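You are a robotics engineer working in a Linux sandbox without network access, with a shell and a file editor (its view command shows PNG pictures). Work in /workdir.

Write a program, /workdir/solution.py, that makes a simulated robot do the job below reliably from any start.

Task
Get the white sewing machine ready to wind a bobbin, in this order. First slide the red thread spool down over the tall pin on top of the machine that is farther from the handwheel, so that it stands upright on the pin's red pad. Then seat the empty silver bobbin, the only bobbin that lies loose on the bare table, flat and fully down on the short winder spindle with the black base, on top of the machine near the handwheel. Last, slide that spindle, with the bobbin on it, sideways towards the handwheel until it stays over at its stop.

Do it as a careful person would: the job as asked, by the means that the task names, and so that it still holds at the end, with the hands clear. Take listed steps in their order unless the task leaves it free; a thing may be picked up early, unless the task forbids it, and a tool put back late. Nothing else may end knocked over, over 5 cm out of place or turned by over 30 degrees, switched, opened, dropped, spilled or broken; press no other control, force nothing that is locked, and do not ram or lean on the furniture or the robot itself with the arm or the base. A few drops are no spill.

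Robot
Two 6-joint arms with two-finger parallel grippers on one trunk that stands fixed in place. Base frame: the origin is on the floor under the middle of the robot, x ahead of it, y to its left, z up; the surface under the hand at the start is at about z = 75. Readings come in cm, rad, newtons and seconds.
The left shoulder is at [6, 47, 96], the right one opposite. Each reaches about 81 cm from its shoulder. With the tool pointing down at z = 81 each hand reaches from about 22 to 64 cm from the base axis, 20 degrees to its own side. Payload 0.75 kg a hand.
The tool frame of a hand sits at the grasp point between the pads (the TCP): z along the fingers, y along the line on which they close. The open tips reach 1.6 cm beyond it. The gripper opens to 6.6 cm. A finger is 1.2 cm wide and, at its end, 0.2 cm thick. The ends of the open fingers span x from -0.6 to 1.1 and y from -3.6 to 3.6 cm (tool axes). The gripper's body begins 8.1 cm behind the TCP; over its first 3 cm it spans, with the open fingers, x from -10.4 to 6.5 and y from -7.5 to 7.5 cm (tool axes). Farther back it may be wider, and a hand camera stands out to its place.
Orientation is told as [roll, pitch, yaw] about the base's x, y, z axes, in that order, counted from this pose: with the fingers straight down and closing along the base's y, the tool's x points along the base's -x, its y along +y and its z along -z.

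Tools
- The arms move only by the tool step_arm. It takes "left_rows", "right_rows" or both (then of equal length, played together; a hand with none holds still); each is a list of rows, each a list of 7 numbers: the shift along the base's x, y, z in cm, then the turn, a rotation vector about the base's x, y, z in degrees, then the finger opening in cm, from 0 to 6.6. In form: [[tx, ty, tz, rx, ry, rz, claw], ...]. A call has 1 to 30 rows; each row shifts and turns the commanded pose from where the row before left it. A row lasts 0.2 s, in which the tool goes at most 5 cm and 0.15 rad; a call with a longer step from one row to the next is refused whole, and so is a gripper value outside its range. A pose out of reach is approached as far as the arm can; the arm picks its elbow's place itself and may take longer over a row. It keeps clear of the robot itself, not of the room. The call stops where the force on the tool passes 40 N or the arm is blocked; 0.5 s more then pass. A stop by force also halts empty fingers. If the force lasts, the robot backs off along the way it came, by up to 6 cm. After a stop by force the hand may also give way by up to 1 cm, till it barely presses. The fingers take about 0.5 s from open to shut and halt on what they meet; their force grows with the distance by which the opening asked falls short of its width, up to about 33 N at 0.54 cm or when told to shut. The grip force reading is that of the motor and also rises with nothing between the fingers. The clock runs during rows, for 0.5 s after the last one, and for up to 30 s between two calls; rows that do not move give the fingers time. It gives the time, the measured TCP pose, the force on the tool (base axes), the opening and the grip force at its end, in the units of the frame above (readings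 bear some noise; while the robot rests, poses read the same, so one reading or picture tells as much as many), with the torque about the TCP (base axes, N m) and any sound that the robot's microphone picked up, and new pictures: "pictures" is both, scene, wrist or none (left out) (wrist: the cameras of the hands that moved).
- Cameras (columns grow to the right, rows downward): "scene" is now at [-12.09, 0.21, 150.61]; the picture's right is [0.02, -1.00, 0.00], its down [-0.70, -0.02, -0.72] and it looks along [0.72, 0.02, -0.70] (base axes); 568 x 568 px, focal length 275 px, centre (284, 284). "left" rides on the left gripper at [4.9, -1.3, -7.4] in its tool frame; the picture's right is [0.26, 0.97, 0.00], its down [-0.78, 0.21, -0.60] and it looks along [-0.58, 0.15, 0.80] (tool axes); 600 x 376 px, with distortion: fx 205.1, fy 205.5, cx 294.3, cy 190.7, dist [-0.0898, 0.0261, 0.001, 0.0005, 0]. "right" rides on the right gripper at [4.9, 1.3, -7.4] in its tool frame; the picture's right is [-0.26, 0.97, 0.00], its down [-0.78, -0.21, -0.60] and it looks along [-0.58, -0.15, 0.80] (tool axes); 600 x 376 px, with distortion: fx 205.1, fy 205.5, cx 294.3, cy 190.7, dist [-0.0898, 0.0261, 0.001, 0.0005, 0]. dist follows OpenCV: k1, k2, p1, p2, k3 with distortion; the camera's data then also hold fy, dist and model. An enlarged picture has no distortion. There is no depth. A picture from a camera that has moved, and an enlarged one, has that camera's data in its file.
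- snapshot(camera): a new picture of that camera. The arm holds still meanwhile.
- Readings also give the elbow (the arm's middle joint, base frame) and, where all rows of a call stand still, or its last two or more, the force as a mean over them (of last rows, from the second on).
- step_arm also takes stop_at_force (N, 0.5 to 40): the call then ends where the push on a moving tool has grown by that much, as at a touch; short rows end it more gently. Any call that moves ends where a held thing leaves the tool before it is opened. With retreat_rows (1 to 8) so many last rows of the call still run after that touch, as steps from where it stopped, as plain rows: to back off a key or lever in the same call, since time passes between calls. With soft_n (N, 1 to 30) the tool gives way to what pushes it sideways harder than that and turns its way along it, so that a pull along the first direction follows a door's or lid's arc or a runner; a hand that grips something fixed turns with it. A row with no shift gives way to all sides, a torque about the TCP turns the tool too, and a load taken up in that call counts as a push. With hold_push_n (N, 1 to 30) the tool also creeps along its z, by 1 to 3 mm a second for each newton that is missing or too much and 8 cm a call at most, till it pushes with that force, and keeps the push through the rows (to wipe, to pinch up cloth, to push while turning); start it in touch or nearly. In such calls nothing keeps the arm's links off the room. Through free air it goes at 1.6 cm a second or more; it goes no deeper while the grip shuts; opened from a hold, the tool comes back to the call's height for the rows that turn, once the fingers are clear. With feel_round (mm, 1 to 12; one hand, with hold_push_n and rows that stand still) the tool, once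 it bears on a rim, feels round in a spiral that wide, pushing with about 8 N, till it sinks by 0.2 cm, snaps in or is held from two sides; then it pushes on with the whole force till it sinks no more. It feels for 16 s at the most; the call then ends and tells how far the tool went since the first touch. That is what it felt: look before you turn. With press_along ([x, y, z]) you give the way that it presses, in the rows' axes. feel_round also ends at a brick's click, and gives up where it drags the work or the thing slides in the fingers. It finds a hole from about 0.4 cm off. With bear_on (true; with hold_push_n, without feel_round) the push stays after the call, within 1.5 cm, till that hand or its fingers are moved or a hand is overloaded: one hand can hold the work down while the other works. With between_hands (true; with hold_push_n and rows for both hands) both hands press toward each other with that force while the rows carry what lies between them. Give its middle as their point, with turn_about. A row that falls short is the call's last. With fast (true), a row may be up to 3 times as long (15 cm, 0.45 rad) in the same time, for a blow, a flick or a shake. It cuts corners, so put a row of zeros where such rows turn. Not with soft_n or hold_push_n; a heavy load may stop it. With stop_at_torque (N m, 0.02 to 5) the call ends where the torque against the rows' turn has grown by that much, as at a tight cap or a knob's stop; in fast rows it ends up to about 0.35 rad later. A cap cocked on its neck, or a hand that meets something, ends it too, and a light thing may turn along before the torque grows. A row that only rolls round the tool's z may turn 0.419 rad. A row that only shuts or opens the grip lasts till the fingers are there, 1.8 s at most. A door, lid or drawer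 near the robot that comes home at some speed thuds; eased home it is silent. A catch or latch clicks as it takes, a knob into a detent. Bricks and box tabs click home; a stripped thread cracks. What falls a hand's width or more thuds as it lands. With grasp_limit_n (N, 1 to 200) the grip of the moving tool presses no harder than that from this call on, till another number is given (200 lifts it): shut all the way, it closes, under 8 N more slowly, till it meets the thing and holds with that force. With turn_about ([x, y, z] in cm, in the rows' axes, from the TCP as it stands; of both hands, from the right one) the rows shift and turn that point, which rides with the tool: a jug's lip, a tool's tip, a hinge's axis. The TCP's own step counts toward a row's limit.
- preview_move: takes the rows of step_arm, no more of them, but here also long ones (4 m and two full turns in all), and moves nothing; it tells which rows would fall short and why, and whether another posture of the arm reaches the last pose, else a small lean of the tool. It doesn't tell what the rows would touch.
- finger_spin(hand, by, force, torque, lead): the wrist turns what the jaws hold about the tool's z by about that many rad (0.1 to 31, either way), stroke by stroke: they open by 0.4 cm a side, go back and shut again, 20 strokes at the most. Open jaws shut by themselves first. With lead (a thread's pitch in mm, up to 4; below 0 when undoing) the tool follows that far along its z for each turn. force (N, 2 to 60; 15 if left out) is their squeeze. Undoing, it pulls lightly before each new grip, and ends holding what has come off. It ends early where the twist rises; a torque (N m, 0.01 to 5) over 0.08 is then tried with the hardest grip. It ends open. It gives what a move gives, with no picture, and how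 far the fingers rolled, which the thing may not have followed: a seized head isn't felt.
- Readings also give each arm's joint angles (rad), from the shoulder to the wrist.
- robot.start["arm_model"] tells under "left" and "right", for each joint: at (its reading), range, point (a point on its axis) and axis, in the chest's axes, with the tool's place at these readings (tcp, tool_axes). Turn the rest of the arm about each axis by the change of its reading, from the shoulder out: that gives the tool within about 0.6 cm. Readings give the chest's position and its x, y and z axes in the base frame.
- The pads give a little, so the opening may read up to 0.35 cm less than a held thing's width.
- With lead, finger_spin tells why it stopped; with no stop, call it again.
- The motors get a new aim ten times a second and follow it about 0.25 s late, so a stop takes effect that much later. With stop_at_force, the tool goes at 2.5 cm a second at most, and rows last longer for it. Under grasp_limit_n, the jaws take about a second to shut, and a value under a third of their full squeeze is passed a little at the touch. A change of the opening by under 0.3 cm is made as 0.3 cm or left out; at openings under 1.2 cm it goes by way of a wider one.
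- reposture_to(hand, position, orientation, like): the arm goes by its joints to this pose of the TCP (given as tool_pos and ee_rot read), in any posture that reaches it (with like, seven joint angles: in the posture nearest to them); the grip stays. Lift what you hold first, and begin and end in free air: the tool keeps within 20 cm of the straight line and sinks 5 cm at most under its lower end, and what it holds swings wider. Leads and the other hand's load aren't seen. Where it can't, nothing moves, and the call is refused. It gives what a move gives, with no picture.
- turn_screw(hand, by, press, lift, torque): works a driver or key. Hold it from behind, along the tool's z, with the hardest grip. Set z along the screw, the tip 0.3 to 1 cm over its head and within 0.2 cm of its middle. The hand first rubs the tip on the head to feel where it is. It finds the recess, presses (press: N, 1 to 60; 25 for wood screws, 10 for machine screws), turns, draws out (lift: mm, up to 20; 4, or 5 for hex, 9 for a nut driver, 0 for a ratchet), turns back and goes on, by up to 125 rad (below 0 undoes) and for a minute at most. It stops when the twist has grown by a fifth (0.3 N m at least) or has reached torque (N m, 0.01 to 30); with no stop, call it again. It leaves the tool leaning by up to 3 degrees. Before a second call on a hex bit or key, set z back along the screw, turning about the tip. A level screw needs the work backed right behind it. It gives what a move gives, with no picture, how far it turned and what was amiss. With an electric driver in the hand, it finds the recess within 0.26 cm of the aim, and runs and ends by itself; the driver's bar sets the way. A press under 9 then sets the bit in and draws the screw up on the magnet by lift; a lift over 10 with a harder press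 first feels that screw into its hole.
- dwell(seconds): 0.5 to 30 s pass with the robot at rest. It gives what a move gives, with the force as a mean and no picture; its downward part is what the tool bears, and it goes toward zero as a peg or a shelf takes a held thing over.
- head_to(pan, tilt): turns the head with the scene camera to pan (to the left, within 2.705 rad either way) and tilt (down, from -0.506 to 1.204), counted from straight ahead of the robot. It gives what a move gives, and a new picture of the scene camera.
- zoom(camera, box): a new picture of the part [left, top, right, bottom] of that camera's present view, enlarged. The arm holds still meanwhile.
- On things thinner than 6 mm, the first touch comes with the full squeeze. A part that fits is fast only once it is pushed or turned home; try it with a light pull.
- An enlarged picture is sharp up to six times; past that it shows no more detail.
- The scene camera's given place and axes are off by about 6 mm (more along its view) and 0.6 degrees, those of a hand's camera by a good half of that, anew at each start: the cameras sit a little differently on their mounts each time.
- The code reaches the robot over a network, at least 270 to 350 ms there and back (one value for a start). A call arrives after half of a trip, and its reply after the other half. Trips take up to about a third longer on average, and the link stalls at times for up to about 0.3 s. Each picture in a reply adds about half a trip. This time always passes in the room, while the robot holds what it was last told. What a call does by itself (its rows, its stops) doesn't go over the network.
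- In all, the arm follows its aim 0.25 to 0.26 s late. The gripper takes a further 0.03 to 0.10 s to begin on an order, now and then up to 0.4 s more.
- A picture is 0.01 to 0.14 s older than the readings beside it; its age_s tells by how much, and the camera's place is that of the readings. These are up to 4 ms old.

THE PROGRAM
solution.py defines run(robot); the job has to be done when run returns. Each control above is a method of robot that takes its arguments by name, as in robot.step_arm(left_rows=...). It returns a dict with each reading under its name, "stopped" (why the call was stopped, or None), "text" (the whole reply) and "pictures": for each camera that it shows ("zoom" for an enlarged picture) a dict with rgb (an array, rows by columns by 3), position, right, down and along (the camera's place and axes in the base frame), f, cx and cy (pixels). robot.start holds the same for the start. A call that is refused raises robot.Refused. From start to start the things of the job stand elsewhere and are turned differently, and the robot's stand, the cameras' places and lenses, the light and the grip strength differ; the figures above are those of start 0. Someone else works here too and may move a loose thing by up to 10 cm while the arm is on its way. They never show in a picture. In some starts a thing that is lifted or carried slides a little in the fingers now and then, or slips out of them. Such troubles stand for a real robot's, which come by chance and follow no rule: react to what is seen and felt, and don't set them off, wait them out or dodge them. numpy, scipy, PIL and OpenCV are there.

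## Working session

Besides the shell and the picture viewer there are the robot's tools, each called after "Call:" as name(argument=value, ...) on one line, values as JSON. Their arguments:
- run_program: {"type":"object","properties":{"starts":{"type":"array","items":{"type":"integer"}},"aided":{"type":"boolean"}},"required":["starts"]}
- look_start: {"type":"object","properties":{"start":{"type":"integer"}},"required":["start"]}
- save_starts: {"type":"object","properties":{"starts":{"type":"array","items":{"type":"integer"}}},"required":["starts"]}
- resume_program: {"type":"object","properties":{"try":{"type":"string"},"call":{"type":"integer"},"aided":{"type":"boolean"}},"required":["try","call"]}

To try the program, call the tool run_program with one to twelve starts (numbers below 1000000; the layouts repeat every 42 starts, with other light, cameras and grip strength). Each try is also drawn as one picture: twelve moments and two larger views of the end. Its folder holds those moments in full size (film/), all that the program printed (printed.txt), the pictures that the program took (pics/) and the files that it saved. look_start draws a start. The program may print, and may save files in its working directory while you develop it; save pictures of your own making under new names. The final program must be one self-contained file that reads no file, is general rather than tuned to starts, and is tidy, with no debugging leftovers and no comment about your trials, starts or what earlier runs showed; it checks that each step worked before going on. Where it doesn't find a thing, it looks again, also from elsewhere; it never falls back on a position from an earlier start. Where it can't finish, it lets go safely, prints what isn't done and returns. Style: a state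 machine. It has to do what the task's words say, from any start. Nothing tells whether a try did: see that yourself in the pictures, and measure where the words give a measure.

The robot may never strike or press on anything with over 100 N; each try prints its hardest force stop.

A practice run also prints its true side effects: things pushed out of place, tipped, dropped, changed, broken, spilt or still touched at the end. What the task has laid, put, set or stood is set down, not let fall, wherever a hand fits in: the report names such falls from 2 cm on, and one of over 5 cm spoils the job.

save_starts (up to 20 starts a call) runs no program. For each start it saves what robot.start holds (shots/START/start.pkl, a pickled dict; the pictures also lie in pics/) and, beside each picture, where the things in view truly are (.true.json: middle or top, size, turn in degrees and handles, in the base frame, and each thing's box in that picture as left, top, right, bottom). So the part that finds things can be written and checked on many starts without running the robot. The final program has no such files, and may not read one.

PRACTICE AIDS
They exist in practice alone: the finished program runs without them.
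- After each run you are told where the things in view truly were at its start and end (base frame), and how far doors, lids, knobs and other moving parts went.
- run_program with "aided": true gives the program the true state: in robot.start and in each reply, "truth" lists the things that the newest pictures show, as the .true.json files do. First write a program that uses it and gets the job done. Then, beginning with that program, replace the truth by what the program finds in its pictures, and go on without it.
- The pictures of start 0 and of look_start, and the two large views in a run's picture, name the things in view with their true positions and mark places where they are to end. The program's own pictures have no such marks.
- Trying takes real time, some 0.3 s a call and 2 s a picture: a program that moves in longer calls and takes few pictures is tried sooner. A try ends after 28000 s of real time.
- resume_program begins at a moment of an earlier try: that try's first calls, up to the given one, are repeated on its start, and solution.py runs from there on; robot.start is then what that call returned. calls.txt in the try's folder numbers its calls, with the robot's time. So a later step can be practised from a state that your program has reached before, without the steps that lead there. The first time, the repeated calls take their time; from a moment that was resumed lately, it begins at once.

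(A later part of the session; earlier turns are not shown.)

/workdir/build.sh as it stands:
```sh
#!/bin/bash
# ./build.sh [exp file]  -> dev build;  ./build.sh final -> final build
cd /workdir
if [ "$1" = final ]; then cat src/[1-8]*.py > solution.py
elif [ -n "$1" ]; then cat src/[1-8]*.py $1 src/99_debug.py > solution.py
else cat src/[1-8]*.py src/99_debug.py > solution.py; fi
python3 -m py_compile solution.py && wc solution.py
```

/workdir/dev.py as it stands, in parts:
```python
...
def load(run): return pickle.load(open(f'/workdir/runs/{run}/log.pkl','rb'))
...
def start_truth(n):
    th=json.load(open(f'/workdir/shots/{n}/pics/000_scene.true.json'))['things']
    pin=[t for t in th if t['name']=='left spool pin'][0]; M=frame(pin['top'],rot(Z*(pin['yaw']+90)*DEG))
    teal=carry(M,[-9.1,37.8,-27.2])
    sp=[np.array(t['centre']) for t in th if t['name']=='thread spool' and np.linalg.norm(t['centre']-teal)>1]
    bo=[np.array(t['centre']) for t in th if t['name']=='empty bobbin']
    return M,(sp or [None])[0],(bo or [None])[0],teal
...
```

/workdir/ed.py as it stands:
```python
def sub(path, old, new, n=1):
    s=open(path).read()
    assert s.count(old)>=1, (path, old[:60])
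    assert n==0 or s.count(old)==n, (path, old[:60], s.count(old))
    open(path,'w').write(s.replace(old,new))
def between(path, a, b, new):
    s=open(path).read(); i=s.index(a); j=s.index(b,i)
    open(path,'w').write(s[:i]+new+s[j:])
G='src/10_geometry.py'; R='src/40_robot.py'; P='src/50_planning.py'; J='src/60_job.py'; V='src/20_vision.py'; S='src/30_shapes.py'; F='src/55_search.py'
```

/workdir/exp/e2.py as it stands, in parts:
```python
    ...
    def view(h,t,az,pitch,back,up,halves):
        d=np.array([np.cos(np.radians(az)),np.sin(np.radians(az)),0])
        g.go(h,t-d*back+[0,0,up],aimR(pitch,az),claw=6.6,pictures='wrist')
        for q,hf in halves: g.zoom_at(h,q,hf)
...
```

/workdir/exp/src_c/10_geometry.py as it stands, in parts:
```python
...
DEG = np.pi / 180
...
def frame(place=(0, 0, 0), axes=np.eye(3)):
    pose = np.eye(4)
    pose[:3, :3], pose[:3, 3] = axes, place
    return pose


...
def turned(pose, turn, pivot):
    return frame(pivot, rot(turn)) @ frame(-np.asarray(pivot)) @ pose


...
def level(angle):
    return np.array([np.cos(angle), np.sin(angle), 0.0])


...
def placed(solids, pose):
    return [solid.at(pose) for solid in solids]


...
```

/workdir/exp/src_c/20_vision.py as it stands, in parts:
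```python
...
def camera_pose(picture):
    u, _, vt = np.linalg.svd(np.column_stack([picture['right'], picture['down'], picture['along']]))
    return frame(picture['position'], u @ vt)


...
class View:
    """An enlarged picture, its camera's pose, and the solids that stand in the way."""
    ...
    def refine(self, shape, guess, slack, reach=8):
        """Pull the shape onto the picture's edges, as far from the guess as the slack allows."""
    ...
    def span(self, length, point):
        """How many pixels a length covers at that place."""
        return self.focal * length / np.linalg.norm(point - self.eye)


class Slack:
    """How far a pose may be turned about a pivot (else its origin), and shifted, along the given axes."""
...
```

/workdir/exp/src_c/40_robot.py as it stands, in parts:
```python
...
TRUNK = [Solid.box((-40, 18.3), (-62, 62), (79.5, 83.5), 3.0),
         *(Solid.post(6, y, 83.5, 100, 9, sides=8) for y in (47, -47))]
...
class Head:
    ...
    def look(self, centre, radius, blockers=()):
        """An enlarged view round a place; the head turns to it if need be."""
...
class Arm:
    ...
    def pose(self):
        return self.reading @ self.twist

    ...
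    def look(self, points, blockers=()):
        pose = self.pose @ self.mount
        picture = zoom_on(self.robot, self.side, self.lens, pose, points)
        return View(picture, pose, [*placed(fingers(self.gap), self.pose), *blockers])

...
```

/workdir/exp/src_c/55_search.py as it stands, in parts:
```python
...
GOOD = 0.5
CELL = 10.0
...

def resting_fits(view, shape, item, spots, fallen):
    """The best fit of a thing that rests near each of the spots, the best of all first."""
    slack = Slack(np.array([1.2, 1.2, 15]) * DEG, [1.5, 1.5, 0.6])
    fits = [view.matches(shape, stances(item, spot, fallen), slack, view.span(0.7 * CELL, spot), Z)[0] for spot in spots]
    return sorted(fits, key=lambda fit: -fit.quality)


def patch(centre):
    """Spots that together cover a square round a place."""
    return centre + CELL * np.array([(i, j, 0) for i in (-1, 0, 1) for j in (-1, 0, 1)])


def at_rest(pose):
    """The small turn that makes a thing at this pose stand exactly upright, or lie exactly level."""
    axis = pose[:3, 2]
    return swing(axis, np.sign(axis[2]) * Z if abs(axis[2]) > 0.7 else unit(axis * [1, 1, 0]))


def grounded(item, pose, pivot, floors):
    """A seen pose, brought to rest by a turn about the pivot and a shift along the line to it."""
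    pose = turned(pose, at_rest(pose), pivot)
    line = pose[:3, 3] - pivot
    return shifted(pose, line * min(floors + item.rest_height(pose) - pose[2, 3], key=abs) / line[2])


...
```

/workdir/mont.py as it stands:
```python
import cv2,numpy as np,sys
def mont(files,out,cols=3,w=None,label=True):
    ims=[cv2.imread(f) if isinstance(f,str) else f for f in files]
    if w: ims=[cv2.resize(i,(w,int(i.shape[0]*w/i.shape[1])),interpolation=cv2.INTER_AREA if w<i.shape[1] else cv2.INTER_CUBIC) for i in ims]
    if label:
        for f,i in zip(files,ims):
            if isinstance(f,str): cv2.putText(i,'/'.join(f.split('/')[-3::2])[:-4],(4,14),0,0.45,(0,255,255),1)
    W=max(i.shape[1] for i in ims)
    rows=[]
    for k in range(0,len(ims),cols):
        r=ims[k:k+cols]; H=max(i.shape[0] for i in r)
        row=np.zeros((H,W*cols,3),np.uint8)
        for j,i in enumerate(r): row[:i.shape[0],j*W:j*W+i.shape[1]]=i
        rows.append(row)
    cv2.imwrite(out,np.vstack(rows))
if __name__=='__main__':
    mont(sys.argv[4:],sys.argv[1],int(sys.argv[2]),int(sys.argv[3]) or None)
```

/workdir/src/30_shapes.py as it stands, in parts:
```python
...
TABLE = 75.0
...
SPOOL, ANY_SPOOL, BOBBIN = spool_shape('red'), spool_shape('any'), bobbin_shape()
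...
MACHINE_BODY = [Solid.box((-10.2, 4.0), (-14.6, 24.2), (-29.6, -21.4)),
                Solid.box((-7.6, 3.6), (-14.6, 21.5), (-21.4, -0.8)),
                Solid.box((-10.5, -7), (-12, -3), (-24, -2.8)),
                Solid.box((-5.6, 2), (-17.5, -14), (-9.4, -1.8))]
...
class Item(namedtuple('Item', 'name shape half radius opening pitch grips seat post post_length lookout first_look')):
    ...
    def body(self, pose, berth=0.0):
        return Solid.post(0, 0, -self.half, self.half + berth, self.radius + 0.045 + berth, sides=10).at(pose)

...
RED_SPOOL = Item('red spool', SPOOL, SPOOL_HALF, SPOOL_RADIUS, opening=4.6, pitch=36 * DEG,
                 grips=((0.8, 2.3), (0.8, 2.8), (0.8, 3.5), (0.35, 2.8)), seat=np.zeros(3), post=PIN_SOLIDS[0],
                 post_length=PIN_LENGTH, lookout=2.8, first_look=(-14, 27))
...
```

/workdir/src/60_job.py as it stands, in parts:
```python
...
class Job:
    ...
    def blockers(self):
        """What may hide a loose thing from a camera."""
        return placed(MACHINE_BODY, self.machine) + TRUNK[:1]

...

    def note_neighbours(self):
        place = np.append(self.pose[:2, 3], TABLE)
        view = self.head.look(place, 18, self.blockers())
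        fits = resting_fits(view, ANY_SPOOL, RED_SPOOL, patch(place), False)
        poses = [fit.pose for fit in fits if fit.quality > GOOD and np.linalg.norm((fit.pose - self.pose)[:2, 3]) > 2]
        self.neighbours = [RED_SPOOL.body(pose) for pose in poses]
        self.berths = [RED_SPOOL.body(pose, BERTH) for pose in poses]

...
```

Call:
run_program(starts=[506,86,87,129,55], aided=true)

```text
start 506: the program ran to its end; ended at 362 s after 171 calls; force stops 0; side effects: none; picture: runs/041_start506/film.png
truly, at the start (base frame, cm): thread spool middle [33.9, 42.1, 77.4], turned -85.0 degrees; left spool pin top [45.1, 8.2, 104.6], turned -90.0 degrees; empty bobbin middle [32.2, -15.2, 75.6], turned -66.0 degrees; winder bobbin seat top [43.3, -0.4, 104.9], turned -90.0 degrees; tension dial middle [40.3, 26.4, 99.0], turned to 60.0 degrees (shut 0.0, open 160.0); take-up lever middle [39.6, 23.9, 98.6], slid to -0.0 (shut -5.0, open 3.0); carrying handle middle [39.6, 12.5, 105.0], turned to -0.0 degrees (shut 0.0, open 90.0); thread spool middle [36.0, 46.0, 77.4], turned -90.0 degrees; tailors chalk middle [28.3, -45.0, 75.3], turned -90.0 degrees; hemmer foot middle [41.5, 23.9, 83.3], turned -98.0 degrees; extension table middle [42.0, 24.5, 79.9], turned -90.0 degrees; button middle [46.5, -41.5, 75.2], turned -60.0 degrees; button middle [44.0, -35.5, 75.2], turned -30.0 degrees
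truly, at the end (base frame, cm): thread spool middle [45.0, 8.2, 107.0], turned -33.0 degrees; left spool pin top [45.1, 8.2, 104.6], turned -90.0 degrees; empty bobbin middle [43.3, -1.2, 105.5], turned 20.0 degrees; winder bobbin seat top [43.3, -1.2, 104.9], turned -90.0 degrees; bobbin winder middle [43.3, -1.2, 104.6], slid to 0.8 (shut 0.0, open 0.8); tension dial middle [40.3, 26.4, 99.0], turned to 60.0 degrees (shut 0.0, open 160.0); take-up lever middle [39.6, 23.9, 98.6], slid to -0.01 (shut -5.0, open 3.0); carrying handle middle [39.6, 12.5, 105.0], turned to -0.0 degrees (shut 0.0, open 90.0); thread spool middle [35.6, 46.3, 77.4], turned -90.0 degrees; tailors chalk middle [28.3, -45.0, 75.3], turned -90.0 degrees
truly, parts that move: tension dial turns from 0 (shut) to 160 (open) degrees: 60 at the start, 60 to 60 on the way, 60 at the end; take-up lever slides from -50 (shut) to 30 (open) mm: -0 at the start, -0.1 to -0 on the way, -0.1 at the end; carrying handle turns from 0 (shut) to 90 (open) degrees: -0 at the start, -0 to -0 on the way, -0 at the end; bobbin winder slides from 0 (shut) to 8 (open) mm: 0 at the start, 0 to 8 on the way, 8 at the end; needle bar slides from -17 (shut) to 17 (open) mm: 6.3 at the start, 6.3 to 6.3 on the way, 6.3 at the end; feed dogs slides from -4 (shut) to 4 (open) mm: -0 at the start, -0 to -0 on the way, -0 at the end; presser bar slides from -2 (shut) to 11 (open) mm: 6.4 at the start, 6.4 to 6.4 on the way, 6.4 at the end; length dial turns from 0 (shut) to 220 (open) degrees: 110 at the start, 110 to 110 on the way, 110 at the end
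grasp: the red spool isn't where it was
grasp: the bobbin isn't where it was
   ! 165 step_arm {'heard': 'click'}
The machine is ready to wind a bobbin.
surv0 insp5 find6 appr8 gras9 reco13 rele13 insp15 find17 appr19 gras20 carr32 thre37 lowe56 rele66 insp70 find72 appr74 gras76 reco80 rele80 insp82 find85 appr87 gras89 carr103 thre108 lowe129 rele135 insp139 appr141 gras142 slid160 rele165 insp169

start 86: the program ran to its end; ended at 309 s after 160 calls; force stops 0; side effects: none; picture: runs/041_start86/film.png
truly, at the start (base frame, cm): thread spool middle [33.9, 42.1, 77.4], turned -85.0 degrees; left spool pin top [45.1, 8.2, 104.6], turned -90.0 degrees; empty bobbin middle [32.2, -15.2, 75.6], turned -66.0 degrees; winder bobbin seat top [43.3, -0.4, 104.9], turned -90.0 degrees; tension dial middle [40.3, 26.4, 99.0], turned to 60.0 degrees (shut 0.0, open 160.0); take-up lever middle [39.6, 23.9, 98.6], slid to -0.0 (shut -5.0, open 3.0); carrying handle middle [39.6, 12.5, 105.0], turned to -0.0 degrees (shut 0.0, open 90.0); thread spool middle [36.0, 46.0, 77.4], turned -90.0 degrees; tailors chalk middle [28.3, -45.0, 75.3], turned -90.0 degrees; hemmer foot middle [41.5, 23.9, 83.3], turned -98.0 degrees; extension table middle [42.0, 24.5, 79.9], turned -90.0 degrees; button middle [46.5, -41.5, 75.2], turned -60.0 degrees; button middle [44.0, -35.5, 75.2], turned -30.0 degrees
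truly, at the end (base frame, cm): thread spool middle [45.0, 8.2, 107.0], turned -151.0 degrees; left spool pin top [45.1, 8.2, 104.6], turned -90.0 degrees; empty bobbin middle [43.3, -1.2, 105.5], turned -131.0 degrees; winder bobbin seat top [43.3, -1.2, 104.9], turned -90.0 degrees; bobbin winder middle [43.3, -1.2, 104.6], slid to 0.8 (shut 0.0, open 0.8); tension dial middle [40.3, 26.4, 99.0], turned to 60.0 degrees (shut 0.0, open 160.0); take-up lever middle [39.6, 23.9, 98.6], slid to -0.01 (shut -5.0, open 3.0); carrying handle middle [39.6, 12.5, 105.0], turned to -0.0 degrees (shut 0.0, open 90.0); thread spool middle [36.0, 46.0, 77.4], turned -90.0 degrees; tailors chalk middle [28.3, -45.0, 75.3], turned -90.0 degrees
truly, parts that move: tension dial turns from 0 (shut) to 160 (open) degrees: 60 at the start, 60 to 60 on the way, 60 at the end; take-up lever slides from -50 (shut) to 30 (open) mm: -0 at the start, -0.1 to -0 on the way, -0.1 at the end; carrying handle turns from 0 (shut) to 90 (open) degrees: -0 at the start, -0 to -0 on the way, -0 at the end; bobbin winder slides from 0 (shut) to 8 (open) mm: 0 at the start, 0 to 8 on the way, 8 at the end; needle bar slides from -17 (shut) to 17 (open) mm: 6.3 at the start, 6.3 to 6.3 on the way, 6.3 at the end; pattern dial turns from 0 (shut) to 280 (open) degrees: 0 at the start, 0 to 0 on the way, 0 at the end; length dial turns from 0 (shut) to 220 (open) degrees: 110 at the start, 110 to 110 on the way, 110 at the end; handwheel turns from 0 (shut) to 360 (open) degrees: -0 at the start, -0.7 to -0 on the way, -0.7 at the end
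   ! 153 step_arm {'heard': 'click'}
The machine is ready to wind a bobbin.
surv0 insp5 find6 appr8 gras9 carr24 thre29 lowe46 rele57 insp61 find63 appr65 gras67 carr84 thre89 lowe121 rele127 insp131 appr133 gras134 slid149 rele154 insp158

start 87: the program ran to its end; ended at 397 s after 189 calls; force stops 0; side effects: none; picture: runs/041_start87/film.png
truly, at the start (base frame, cm): thread spool middle [36.2, 31.3, 77.4], turned -125.0 degrees; left spool pin top [45.1, -1.8, 104.6], turned -90.0 degrees; empty bobbin middle [38.6, -26.0, 75.6], turned -45.0 degrees; winder bobbin seat top [43.3, -10.4, 104.9], turned -90.0 degrees; tension dial middle [40.3, 16.4, 99.0], turned to 60.0 degrees (shut 0.0, open 160.0); handwheel middle [43.3, -17.1, 99.0], turned to -0.0 degrees (shut 0.0, open 360.0); thread spool middle [36.0, 36.0, 77.4], turned -90.0 degrees; tailors chalk middle [28.3, -55.0, 75.3], turned -90.0 degrees; stubby screwdriver middle [28.0, 60.0, 76.6], turned -90.0 degrees; length dial middle [37.9, -9.3, 99.3], turned to 110.0 degrees (shut 0.0, open 220.0); button middle [44.0, -45.5, 75.2], turned -30.0 degrees; lint brush middle [20.0, 60.1, 75.3], turned -90.0 degrees; button middle [46.5, -51.5, 75.2], turned -60.0 degrees
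truly, at the end (base frame, cm): thread spool middle [45.0, -1.7, 107.0], turned 33.0 degrees; left spool pin top [45.1, -1.8, 104.6], turned -90.0 degrees; empty bobbin middle [43.3, -11.2, 105.5], turned -94.0 degrees; winder bobbin seat top [43.3, -11.2, 104.9], turned -90.0 degrees; bobbin winder middle [43.3, -11.2, 104.6], slid to 0.8 (shut 0.0, open 0.8); tension dial middle [40.3, 16.4, 99.0], turned to 60.0 degrees (shut 0.0, open 160.0); handwheel middle [43.3, -17.1, 99.0], turned to -0.5 degrees (shut 0.0, open 360.0); tailors chalk middle [28.3, -55.0, 75.3], turned -90.0 degrees; stubby screwdriver middle [28.0, 60.0, 76.6], turned -90.0 degrees
truly, parts that move: tension dial turns from 0 (shut) to 160 (open) degrees: 60 at the start, 60 to 60 on the way, 60 at the end; handwheel turns from 0 (shut) to 360 (open) degrees: -0 at the start, -0.5 to -0 on the way, -0.5 at the end; length dial turns from 0 (shut) to 220 (open) degrees: 110 at the start, 110 to 110 on the way, 110 at the end; bobbin winder slides from 0 (shut) to 8 (open) mm: 0 at the start, 0 to 8 on the way, 8 at the end; take-up lever slides from -50 (shut) to 30 (open) mm: -0 at the start, -0.1 to -0 on the way, -0.1 at the end; presser bar slides from -2 (shut) to 11 (open) mm: 6.4 at the start, 6.4 to 6.4 on the way, 6.4 at the end; feed dogs slides from -4 (shut) to 4 (open) mm: -0 at the start, -0 to -0 on the way, -0 at the end; carrying handle turns from 0 (shut) to 90 (open) degrees: -0 at the start, -0 to -0 on the way, -0 at the end
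   ! 183 step_arm {'heard': 'click'}
The machine is ready to wind a bobbin.
surv0 insp5 find6 appr8 gras10 set_26 rele38 insp42 find45 appr47 gras49 carr62 thre67 lowe84 rele94 insp98 find100 appr102 gras103 carr122 thre127 lowe148 rele154 insp158 appr160 gras161 slid179 rele183 insp187

start 129: the program ran to its end; ended at 380 s after 187 calls; force stops 0; side effects: none; picture: runs/041_start129/film.png
truly, at the start (base frame, cm): thread spool middle [36.2, 31.3, 77.4], turned -125.0 degrees; left spool pin top [45.1, -1.8, 104.6], turned -90.0 degrees; empty bobbin middle [38.6, -26.0, 75.6], turned -45.0 degrees; winder bobbin seat top [43.3, -10.4, 104.9], turned -90.0 degrees; tension dial middle [40.3, 16.4, 99.0], turned to 60.0 degrees (shut 0.0, open 160.0); handwheel middle [43.3, -17.1, 99.0], turned to -0.0 degrees (shut 0.0, open 360.0); thread spool middle [36.0, 36.0, 77.4], turned -90.0 degrees; tailors chalk middle [28.3, -55.0, 75.3], turned -90.0 degrees; stubby screwdriver middle [28.0, 60.0, 76.6], turned -90.0 degrees; length dial middle [37.9, -9.3, 99.3], turned to 110.0 degrees (shut 0.0, open 220.0); button middle [44.0, -45.5, 75.2], turned -30.0 degrees; lint brush middle [20.0, 60.1, 75.3], turned -90.0 degrees; button middle [46.5, -51.5, 75.2], turned -60.0 degrees
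truly, at the end (base frame, cm): thread spool middle [45.0, -1.8, 107.0], turned 35.0 degrees; left spool pin top [45.1, -1.8, 104.6], turned -90.0 degrees; empty bobbin middle [43.3, -11.2, 105.5], turned -94.0 degrees; winder bobbin seat top [43.3, -11.2, 104.9], turned -90.0 degrees; bobbin winder middle [43.3, -11.2, 104.6], slid to 0.8 (shut 0.0, open 0.8); tension dial middle [40.3, 16.4, 99.0], turned to 60.0 degrees (shut 0.0, open 160.0); handwheel middle [43.3, -17.1, 99.0], turned to -0.6 degrees (shut 0.0, open 360.0); stubby screwdriver middle [28.0, 60.0, 76.6], turned -90.0 degrees; tailors chalk middle [28.3, -55.0, 75.3], turned -90.0 degrees
truly, parts that move: tension dial turns from 0 (shut) to 160 (open) degrees: 60 at the start, 60 to 60 on the way, 60 at the end; handwheel turns from 0 (shut) to 360 (open) degrees: -0 at the start, -0.6 to -0 on the way, -0.6 at the end; length dial turns from 0 (shut) to 220 (open) degrees: 110 at the start, 110 to 110 on the way, 110 at the end; bobbin winder slides from 0 (shut) to 8 (open) mm: 0 at the start, 0 to 8 on the way, 8 at the end; take-up lever slides from -50 (shut) to 30 (open) mm: -0 at the start, -0.1 to -0 on the way, -0.1 at the end; feed dogs slides from -4 (shut) to 4 (open) mm: -0 at the start, -0 to -0 on the way, -0 at the end; carrying handle turns from 0 (shut) to 90 (open) degrees: -0 at the start, -0 to -0 on the way, -0 at the end; needle threader lever slides from 0 (shut) to 22 (open) mm: -0 at the start, -0 to -0 on the way, -0 at the end
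   ! 181 step_arm {'heard': 'click'}
The machine is ready to wind a bobbin.
surv0 insp5 find6 appr8 gras10 set_27 rele39 insp43 find46 appr48 gras50 carr66 thre71 lowe86 rele96 insp100 find102 appr104 gras105 carr119 thre123 lowe150 rele156 insp160 appr162 gras163 slid177 rele181 insp185

start 55: the program ran to its end; ended at 293 s after 158 calls; force stops 0; side effects: none; picture: runs/041_start55/film.png
truly, at the start (base frame, cm): thread spool middle [37.0, 40.7, 77.4], turned 24.0 degrees; left spool pin top [45.1, 8.2, 104.6], turned -90.0 degrees; empty bobbin middle [30.3, -8.6, 75.6], turned 150.0 degrees; winder bobbin seat top [43.3, -0.4, 104.9], turned -90.0 degrees; tension dial middle [40.3, 26.4, 99.0], turned to 60.0 degrees (shut 0.0, open 160.0); take-up lever middle [39.6, 23.9, 98.6], slid to -0.0 (shut -5.0, open 3.0); carrying handle middle [39.6, 12.5, 105.0], turned to -0.0 degrees (shut 0.0, open 90.0); thread spool middle [36.0, 46.0, 77.4], turned -90.0 degrees; tailors chalk middle [28.3, -45.0, 75.3], turned -90.0 degrees; hemmer foot middle [41.5, 23.9, 83.3], turned -98.0 degrees; extension table middle [42.0, 24.5, 79.9], turned -90.0 degrees; button middle [46.5, -41.5, 75.2], turned -60.0 degrees; button middle [44.0, -35.5, 75.2], turned -30.0 degrees
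truly, at the end (base frame, cm): thread spool middle [45.0, 8.2, 107.0], turned 21.0 degrees; left spool pin top [45.1, 8.2, 104.6], turned -90.0 degrees; empty bobbin middle [43.3, -1.2, 105.5], turned 124.0 degrees; winder bobbin seat top [43.3, -1.2, 104.9], turned -90.0 degrees; bobbin winder middle [43.3, -1.2, 104.6], slid to 0.8 (shut 0.0, open 0.8); tension dial middle [40.3, 26.4, 99.0], turned to 60.0 degrees (shut 0.0, open 160.0); take-up lever middle [39.6, 23.9, 98.6], slid to -0.01 (shut -5.0, open 3.0); carrying handle middle [39.6, 12.5, 105.0], turned to -0.0 degrees (shut 0.0, open 90.0); thread spool middle [36.0, 46.0, 77.4], turned -90.0 degrees
truly, parts that move: tension dial turns from 0 (shut) to 160 (open) degrees: 60 at the start, 60 to 60 on the way, 60 at the end; take-up lever slides from -50 (shut) to 30 (open) mm: -0 at the start, -0.1 to -0 on the way, -0.1 at the end; carrying handle turns from 0 (shut) to 90 (open) degrees: -0 at the start, -0 to -0 on the way, -0 at the end; bobbin winder slides from 0 (shut) to 8 (open) mm: 0 at the start, 0 to 8 on the way, 8 at the end; needle bar slides from -17 (shut) to 17 (open) mm: 6.3 at the start, 6.3 to 6.3 on the way, 6.3 at the end; feed dogs slides from -4 (shut) to 4 (open) mm: -0 at the start, -0 to -0 on the way, -0 at the end; presser bar slides from -2 (shut) to 11 (open) mm: 6.4 at the start, 6.4 to 6.4 on the way, 6.4 at the end; foot release button slides from 0 (shut) to 2 (open) mm: -0 at the start, -0 to -0 on the way, -0 at the end
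   ! 151 step_arm {'heard': 'click'}
The machine is ready to wind a bobbin.
surv0 insp5 find6 appr8 gras9 carr29 thre34 lowe53 rele61 insp65 find67 appr69 gras70 carr87 thre91 lowe120 rele125 insp129 appr131 gras132 slid147 rele152 insp156
```

```bash
cd /workdir && cat > t42.py <<'EOF'
# collect the neighbour views (spool picks with the teal spool near) from logs and from final-build runs
from dev import *
import os
out=[]
for run in sorted(os.listdir('runs')):
    if int(run[:3])<28: continue
    n=int(run.split('start')[1]); M,sp,bo,teal=start_truth(n%42)
    if sp is None: continue
    P=f'runs/{run}/pics'; Z_=sorted(f for f in os.listdir(P) if f.endswith('zoom.json'))
    pics=[]
    for f in Z_[:9]:
        d=json.load(open(f'{P}/{f}'))
        if d['position'][2]>140: pics.append((f,d))
        elif pics: break
    if len(pics)<4: continue
    def get(f,d):
        pic={k:(np.array(v) if isinstance(v,list) else v) for k,v in d.items()}; pic['rgb']=cv2.imread(f'{P}/{f[:-4]}png')[:,:,::-1].copy(); return pic
    out.append(dict(run=run,pic=get(*pics[-1]),sp=sp,teal=teal,M=M))
pickle.dump(out,open('exp/neigh.pkl','wb')); print(len(out))
EOF
python3 - < t42.py; cat > t43.py <<'EOF'
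from dev import *
from multiprocessing import Pool
cv2.setNumThreads(1)
D=pickle.load(open('exp/neigh.pkl','rb'))
def one(k):
    o=D[k]; view=View(o['pic'],camera_pose(o['pic']),placed(MACHINE_BODY,o['M'])+TRUNK[:1])
    red=resting_fits(view,SPOOL,RED_SPOOL,[o['sp']*[1,1,0]+75*Z],False)[0]
    if red.quality<0.5: return None
    e=(red.pose[:3,3]-o['sp'])*[1,1,0]; place=np.append(red.pose[:2,3],75)
    fits=resting_fits(view,ANY_SPOOL,RED_SPOOL,patch(place),False)
    d=lambda f,p:np.linalg.norm((f.pose[:3,3]-p-e)[:2])
    t=[f.quality for f in fits if d(f,o['teal'])<1.5]; other=[f.quality for f in fits if d(f,o['teal'])>=1.5 and d(f,o['sp'])>2]
    ideal=view.refine(ANY_SPOOL,frame(o['teal']+e),Slack(np.array([1.2,1.2,15])*DEG,[1.5,1.5,0.6]))
    return o['run'],np.linalg.norm(o['sp']-o['teal']),max(t,default=0),max(other,default=0),ideal.quality
with Pool(2) as p: R=[r for r in p.map(one,range(len(D)),2) if r]
near=[r for r in R if r[1]<10]
print(len(R),len(near),'teal q',np.percentile([r[2] for r in near],[0,10,50,100]),'other q',np.percentile([r[3] for r in R],[50,90,100]))
for r in near:
    if r[2]<0.58: print(r[0],'d %.1f teal %.2f other %.2f ideal %.2f'%r[1:])
print([(r[0],round(r[3],2)) for r in R if r[3]>0.42])
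EOF
OMP_NUM_THREADS=1 timeout 560 python3 t43.py; python3 - <<'EOF'
from dev import *
V=load('041_start506')['views']; v=[v for v in V if v['call']==8][0]
print([(round(float(f['quality']),2),f['pose'][:2,3].round(1).tolist()) for f in sorted(v['fits'],key=lambda f:-f['quality'])][:12])
EOF
```

```text
109
107 46 teal q [0.    0.677 0.726 0.823] other q [0.358 0.414 0.519]
032_start212 d 4.4 teal 0.00 other 0.38 ideal 0.74
040_start506 d 4.4 teal 0.00 other 0.31 ideal 0.66
041_start506 d 4.4 teal 0.00 other 0.31 ideal 0.66
041_start86 d 4.4 teal 0.00 other 0.40 ideal 0.72
[('029_start13', np.float64(0.43)), ('029_start3', np.float64(0.5)), ('030_start13', np.float64(0.45)), ('030_start3', np.float64(0.52)), ('030_start34', np.float64(0.44)), ('034_start310', np.float64(0.46)), ('035_start438', np.float64(0.42)), ('040_start504', np.float64(0.42))]
[(0.68, [34.2, 41.1]), (0.4, [36.2, 29.1]), (0.31, [36.4, 39.8]), (0.29, [39.2, 47.6]), (0.29, [39.2, 47.6]), (0.26, [32.0, 35.8]), (0.15, [22.9, 36.4]), (0.0, [18.7, 42.7]), (0.0, [18.8, 43.2])]
```

```bash
cd /workdir && python3 - <<'EOF'
from ed import *
sub(F,'''def resting_fits(view, shape, item, spots, fallen):''','''def resting_fits(view, shape, item, spots, fallen, cell=CELL):''')
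sub(F,"view.span(0.7 * CELL, spot)","view.span(0.7 * cell, spot)")
sub(F,'''def at_rest(pose):''','''def spools_round(view, place):
    """The poses of the spools, of any colour, that stand round a place on the table."""
    ring = [place + 5 * level(a) for a in np.arange(12) * np.pi / 6]
    fits = [fit for spots, cell in ((ring, 4.0), (patch(place), CELL))
            for fit in resting_fits(view, ANY_SPOOL, RED_SPOOL, spots, False, cell) if fit.quality > GOOD + 0.05]
    poses = [frame(place)]
    for fit in sorted(fits, key=lambda fit: -fit.quality):
        if all(np.linalg.norm((fit.pose - pose)[:2, 3]) > 2 for pose in poses):
            poses.append(fit.pose)
    return poses[1:]


def at_rest(pose):''')
between(J,"    def note_neighbours(self):","        self.neighbours = [RED_SPOOL","""    def note_neighbours(self):
        place = np.append(self.pose[:2, 3], TABLE)
        poses = spools_round(self.head.look(place, 18, [*self.blockers(), self.item.body(self.pose)]), place)
""")
EOF
cat > t44.py <<'EOF'
from dev import *
from multiprocessing import Pool
cv2.setNumThreads(1)
D=pickle.load(open('exp/neigh.pkl','rb'))
def one(k):
    o=D[k]; view=View(o['pic'],camera_pose(o['pic']),placed(MACHINE_BODY,o['M'])+TRUNK[:1])
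    red=resting_fits(view,SPOOL,RED_SPOOL,[o['sp']*[1,1,0]+75*Z],False)[0]
    if red.quality<0.5: return None
    pose=grounded(RED_SPOOL,turned(red.pose,at_rest(red.pose),red.pose[:3,3]),view.eye,np.array([75.]))
    e=(pose[:3,3]-o['sp'])*[1,1,0]; place=np.append(pose[:2,3],75); view.blockers.append(RED_SPOOL.body(pose))
    d=[np.linalg.norm((p[:3,3]-o['teal']-e)[:2]) for p in spools_round(view,place)]
    q=view.refine(ANY_SPOOL,frame(o['teal']+e),Slack(np.array([1.2,1.2,15])*DEG,[1.5,1.5,0.6])).quality
    return o['run'],np.linalg.norm(o['sp']-o['teal']),min(d,default=9),sum(x>1.5 for x in d),q
with Pool(2) as p: R=[r for r in p.map(one,range(len(D)),2) if r]
near=[r for r in R if r[1]<13]
print(len(R),len(near),'found',sum(r[2]<1.5 for r in near),'err',np.percentile([r[2] for r in near],[50,90,100]),'false',[r[0] for r in R if r[3]],'q',np.percentile([r[4] for r in near],[0,10,50]))
for r in near:
    if r[2]>0.6: print(r)
EOF
OMP_NUM_THREADS=1 timeout 560 python3 t44.py; ./build.sh
```

```text
107 63 found 63 err [0.125 0.203 0.332] false [] q [0.643 0.709 0.76 ]
 1618  9855 79410 solution.py
```

```bash
cd /workdir && ls && cat build.sh && wc -l solution.py src/*
```

```text
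__pycache__
build.sh
dev.py
ed.py
exp
mont.py
pics
reach.py
runs
shots
solution.py
src
start0
t1.py
t10.py
t11.py
t12.py
t13.py
t14.py
t15.py
t16.py
t17.py
t18.py
t19.py
t2.py
t20.py
t21.py
t22.py
t23.py
t24.py
t25.py
t26.py
t27.py
t28.py
t29.py
t3.py
t30.py
t31.py
t32.py
t33.py
t34.py
t35.py
t36.py
t37.py
t38.py
t39.py
t4.py
t40.py
t41.py
t42.py
t43.py
t44.py
t4b.py
t4s.py
t5.py
t6.py
t7.py
t8.py
t9.py
tools_list.py
view
#!/bin/bash
# ./build.sh [exp file]  -> dev build;  ./build.sh final -> final build
cd /workdir
if [ "$1" = final ]; then cat src/[1-8]*.py > solution.py
elif [ -n "$1" ]; then cat src/[1-8]*.py $1 src/99_debug.py > solution.py
else cat src/[1-8]*.py src/99_debug.py > solution.py; fi
python3 -m py_compile solution.py && wc solution.py
  1618 solution.py
   131 src/10_geometry.py
   223 src/20_vision.py
   113 src/30_shapes.py
   282 src/40_robot.py
   220 src/50_planning.py
   129 src/55_search.py
   457 src/60_job.py
    63 src/99_debug.py
  3236 total
```

Call:
run_program(starts=[506,212,128], aided=true)

```text
start 506: the program ran to its end; ended at 287 s after 148 calls; force stops 0; side effects: none; picture: runs/042_start506/film.png
truly, at the start (base frame, cm): thread spool middle [33.9, 42.1, 77.4], turned -85.0 degrees; left spool pin top [45.1, 8.2, 104.6], turned -90.0 degrees; empty bobbin middle [32.2, -15.2, 75.6], turned -66.0 degrees; winder bobbin seat top [43.3, -0.4, 104.9], turned -90.0 degrees; tension dial middle [40.3, 26.4, 99.0], turned to 60.0 degrees (shut 0.0, open 160.0); take-up lever middle [39.6, 23.9, 98.6], slid to -0.0 (shut -5.0, open 3.0); carrying handle middle [39.6, 12.5, 105.0], turned to -0.0 degrees (shut 0.0, open 90.0); thread spool middle [36.0, 46.0, 77.4], turned -90.0 degrees; tailors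 chalk middle [28.3, -45.0, 75.3], turned -90.0 degrees; hemmer foot middle [41.5, 23.9, 83.3], turned -98.0 degrees; extension table middle [42.0, 24.5, 79.9], turned -90.0 degrees; button middle [46.5, -41.5, 75.2], turned -60.0 degrees; button middle [44.0, -35.5, 75.2], turned -30.0 degrees
truly, at the end (base frame, cm): thread spool middle [45.0, 8.2, 107.0], turned -168.0 degrees; left spool pin top [45.1, 8.2, 104.6], turned -90.0 degrees; empty bobbin middle [43.3, -1.2, 105.5], turned -141.0 degrees; winder bobbin seat top [43.3, -1.2, 104.9], turned -90.0 degrees; bobbin winder middle [43.3, -1.2, 104.6], slid to 0.8 (shut 0.0, open 0.8); tension dial middle [40.3, 26.4, 99.0], turned to 60.0 degrees (shut 0.0, open 160.0); take-up lever middle [39.6, 23.9, 98.6], slid to -0.01 (shut -5.0, open 3.0); carrying handle middle [39.6, 12.5, 105.0], turned to -0.0 degrees (shut 0.0, open 90.0); thread spool middle [36.0, 46.0, 77.4], turned -90.0 degrees; tailors chalk middle [28.3, -45.0, 75.3], turned -90.0 degrees
truly, parts that move: tension dial turns from 0 (shut) to 160 (open) degrees: 60 at the start, 60 to 60 on the way, 60 at the end; take-up lever slides from -50 (shut) to 30 (open) mm: -0 at the start, -0.1 to -0 on the way, -0.1 at the end; carrying handle turns from 0 (shut) to 90 (open) degrees: -0 at the start, -0 to -0 on the way, -0 at the end; bobbin winder slides from 0 (shut) to 8 (open) mm: 0 at the start, 0 to 8 on the way, 8 at the end; needle bar slides from -17 (shut) to 17 (open) mm: 6.3 at the start, 6.3 to 6.3 on the way, 6.3 at the end; feed dogs slides from -4 (shut) to 4 (open) mm: -0 at the start, -0 to -0 on the way, -0 at the end; pattern dial turns from 0 (shut) to 280 (open) degrees: 0 at the start, 0 to 0 on the way, 0 at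 the end; reverse lever slides from 0 (shut) to 11 (open) mm: -0 at the start, -0 to -0 on the way, -0 at the end
   ! 141 step_arm {'heard': 'click'}
The machine is ready to wind a bobbin.
surv0 insp5 find6 appr8 gras9 carr22 thre27 lowe46 rele56 insp60 find62 appr64 gras66 carr82 thre87 lowe112 rele117 insp121 appr123 gras124 slid136 rele142 insp146

start 212: the program ran to its end; ended at 305 s after 163 calls; force stops 0; side effects: none; picture: runs/042_start212/film.png
truly, at the start (base frame, cm): thread spool middle [33.9, 42.1, 77.4], turned -85.0 degrees; left spool pin top [45.1, 8.2, 104.6], turned -90.0 degrees; empty bobbin middle [32.2, -15.2, 75.6], turned -66.0 degrees; winder bobbin seat top [43.3, -0.4, 104.9], turned -90.0 degrees; tension dial middle [40.3, 26.4, 99.0], turned to 60.0 degrees (shut 0.0, open 160.0); take-up lever middle [39.6, 23.9, 98.6], slid to -0.0 (shut -5.0, open 3.0); carrying handle middle [39.6, 12.5, 105.0], turned to -0.0 degrees (shut 0.0, open 90.0); thread spool middle [36.0, 46.0, 77.4], turned -90.0 degrees; tailors chalk middle [28.3, -45.0, 75.3], turned -90.0 degrees; hemmer foot middle [41.5, 23.9, 83.3], turned -98.0 degrees; extension table middle [42.0, 24.5, 79.9], turned -90.0 degrees; button middle [46.5, -41.5, 75.2], turned -60.0 degrees; button middle [44.0, -35.5, 75.2], turned -30.0 degrees
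truly, at the end (base frame, cm): thread spool middle [45.1, 8.3, 107.0], turned 139.0 degrees; left spool pin top [45.1, 8.2, 104.6], turned -90.0 degrees; empty bobbin middle [43.3, -1.2, 105.5], turned -158.0 degrees; winder bobbin seat top [43.3, -1.2, 104.9], turned -90.0 degrees; bobbin winder middle [43.3, -1.2, 104.6], slid to 0.8 (shut 0.0, open 0.8); tension dial middle [40.3, 26.4, 99.0], turned to 60.0 degrees (shut 0.0, open 160.0); take-up lever middle [39.6, 23.9, 98.6], slid to -0.01 (shut -5.0, open 3.0); carrying handle middle [39.6, 12.5, 105.0], turned to -0.0 degrees (shut 0.0, open 90.0); thread spool middle [36.0, 46.0, 77.4], turned -90.0 degrees; tailors chalk middle [28.3, -45.0, 75.3], turned -90.0 degrees
truly, parts that move: tension dial turns from 0 (shut) to 160 (open) degrees: 60 at the start, 60 to 60 on the way, 60 at the end; take-up lever slides from -50 (shut) to 30 (open) mm: -0 at the start, -0.1 to -0 on the way, -0.1 at the end; carrying handle turns from 0 (shut) to 90 (open) degrees: -0 at the start, -0 to -0 on the way, -0 at the end; bobbin winder slides from 0 (shut) to 8 (open) mm: 0 at the start, 0 to 8 on the way, 8 at the end; needle bar slides from -17 (shut) to 17 (open) mm: 6.3 at the start, 6.3 to 6.3 on the way, 6.3 at the end; presser bar slides from -2 (shut) to 11 (open) mm: 6.4 at the start, 6.4 to 6.4 on the way, 6.4 at the end; feed dogs slides from -4 (shut) to 4 (open) mm: -0 at the start, -0 to -0 on the way, -0 at the end; length dial turns from 0 (shut) to 220 (open) degrees: 110 at the start, 110 to 110 on the way, 110 at the end
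carry: the red spool has shifted in the hand
carry: the bobbin has shifted in the hand
   ! 157 step_arm {'heard': 'click'}
The machine is ready to wind a bobbin.
surv0 insp5 find6 appr8 gras10 carr24 reco28 carr29 thre33 lowe48 rele58 insp62 find64 appr66 gras68 carr83 reco87 carr88 thre92 lowe125 rele131 insp135 appr137 gras138 slid152 rele157 insp161

start 128: the program ran to its end; ended at 273 s after 145 calls; force stops 0; side effects: none; picture: runs/042_start128/film.png
truly, at the start (base frame, cm): thread spool middle [33.9, 42.1, 77.4], turned -85.0 degrees; left spool pin top [45.1, 8.2, 104.6], turned -90.0 degrees; empty bobbin middle [32.2, -15.2, 75.6], turned -66.0 degrees; winder bobbin seat top [43.3, -0.4, 104.9], turned -90.0 degrees; tension dial middle [40.3, 26.4, 99.0], turned to 60.0 degrees (shut 0.0, open 160.0); take-up lever middle [39.6, 23.9, 98.6], slid to -0.0 (shut -5.0, open 3.0); carrying handle middle [39.6, 12.5, 105.0], turned to -0.0 degrees (shut 0.0, open 90.0); thread spool middle [36.0, 46.0, 77.4], turned -90.0 degrees; tailors chalk middle [28.3, -45.0, 75.3], turned -90.0 degrees; hemmer foot middle [41.5, 23.9, 83.3], turned -98.0 degrees; extension table middle [42.0, 24.5, 79.9], turned -90.0 degrees; button middle [46.5, -41.5, 75.2], turned -60.0 degrees; button middle [44.0, -35.5, 75.2], turned -30.0 degrees
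truly, at the end (base frame, cm): thread spool middle [45.0, 8.1, 107.0], turned -151.0 degrees; left spool pin top [45.1, 8.2, 104.6], turned -90.0 degrees; empty bobbin middle [43.3, -1.2, 105.5], turned -125.0 degrees; winder bobbin seat top [43.3, -1.2, 104.9], turned -90.0 degrees; bobbin winder middle [43.3, -1.2, 104.6], slid to 0.8 (shut 0.0, open 0.8); tension dial middle [40.3, 26.4, 99.0], turned to 60.0 degrees (shut 0.0, open 160.0); take-up lever middle [39.6, 23.9, 98.6], slid to -0.02 (shut -5.0, open 3.0); carrying handle middle [39.6, 12.5, 105.0], turned to -0.0 degrees (shut 0.0, open 90.0); thread spool middle [36.0, 46.0, 77.4], turned -90.0 degrees; tailors chalk middle [28.3, -45.0, 75.3], turned -90.0 degrees
truly, parts that move: tension dial turns from 0 (shut) to 160 (open) degrees: 60 at the start, 60 to 60 on the way, 60 at the end; take-up lever slides from -50 (shut) to 30 (open) mm: -0 at the start, -0.2 to -0 on the way, -0.2 at the end; carrying handle turns from 0 (shut) to 90 (open) degrees: -0 at the start, -0 to -0 on the way, -0 at the end; bobbin winder slides from 0 (shut) to 8 (open) mm: 0 at the start, 0 to 8 on the way, 8 at the end; needle bar slides from -17 (shut) to 17 (open) mm: 6.3 at the start, 6.3 to 6.3 on the way, 6.3 at the end; presser bar slides from -2 (shut) to 11 (open) mm: 6.4 at the start, 6.4 to 6.4 on the way, 6.4 at the end; feed dogs slides from -4 (shut) to 4 (open) mm: -0 at the start, -0 to -0 on the way, -0 at the end; length dial turns from 0 (shut) to 220 (open) degrees: 110 at the start, 110 to 110 on the way, 110 at the end
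   ! 138 step_arm {'heard': 'click'}
The machine is ready to wind a bobbin.
surv0 insp5 find6 appr8 gras9 carr21 thre26 lowe43 rele53 insp57 find59 appr61 gras63 carr74 thre79 lowe108 rele113 insp117 appr119 gras120 slid131 rele139 insp143
```

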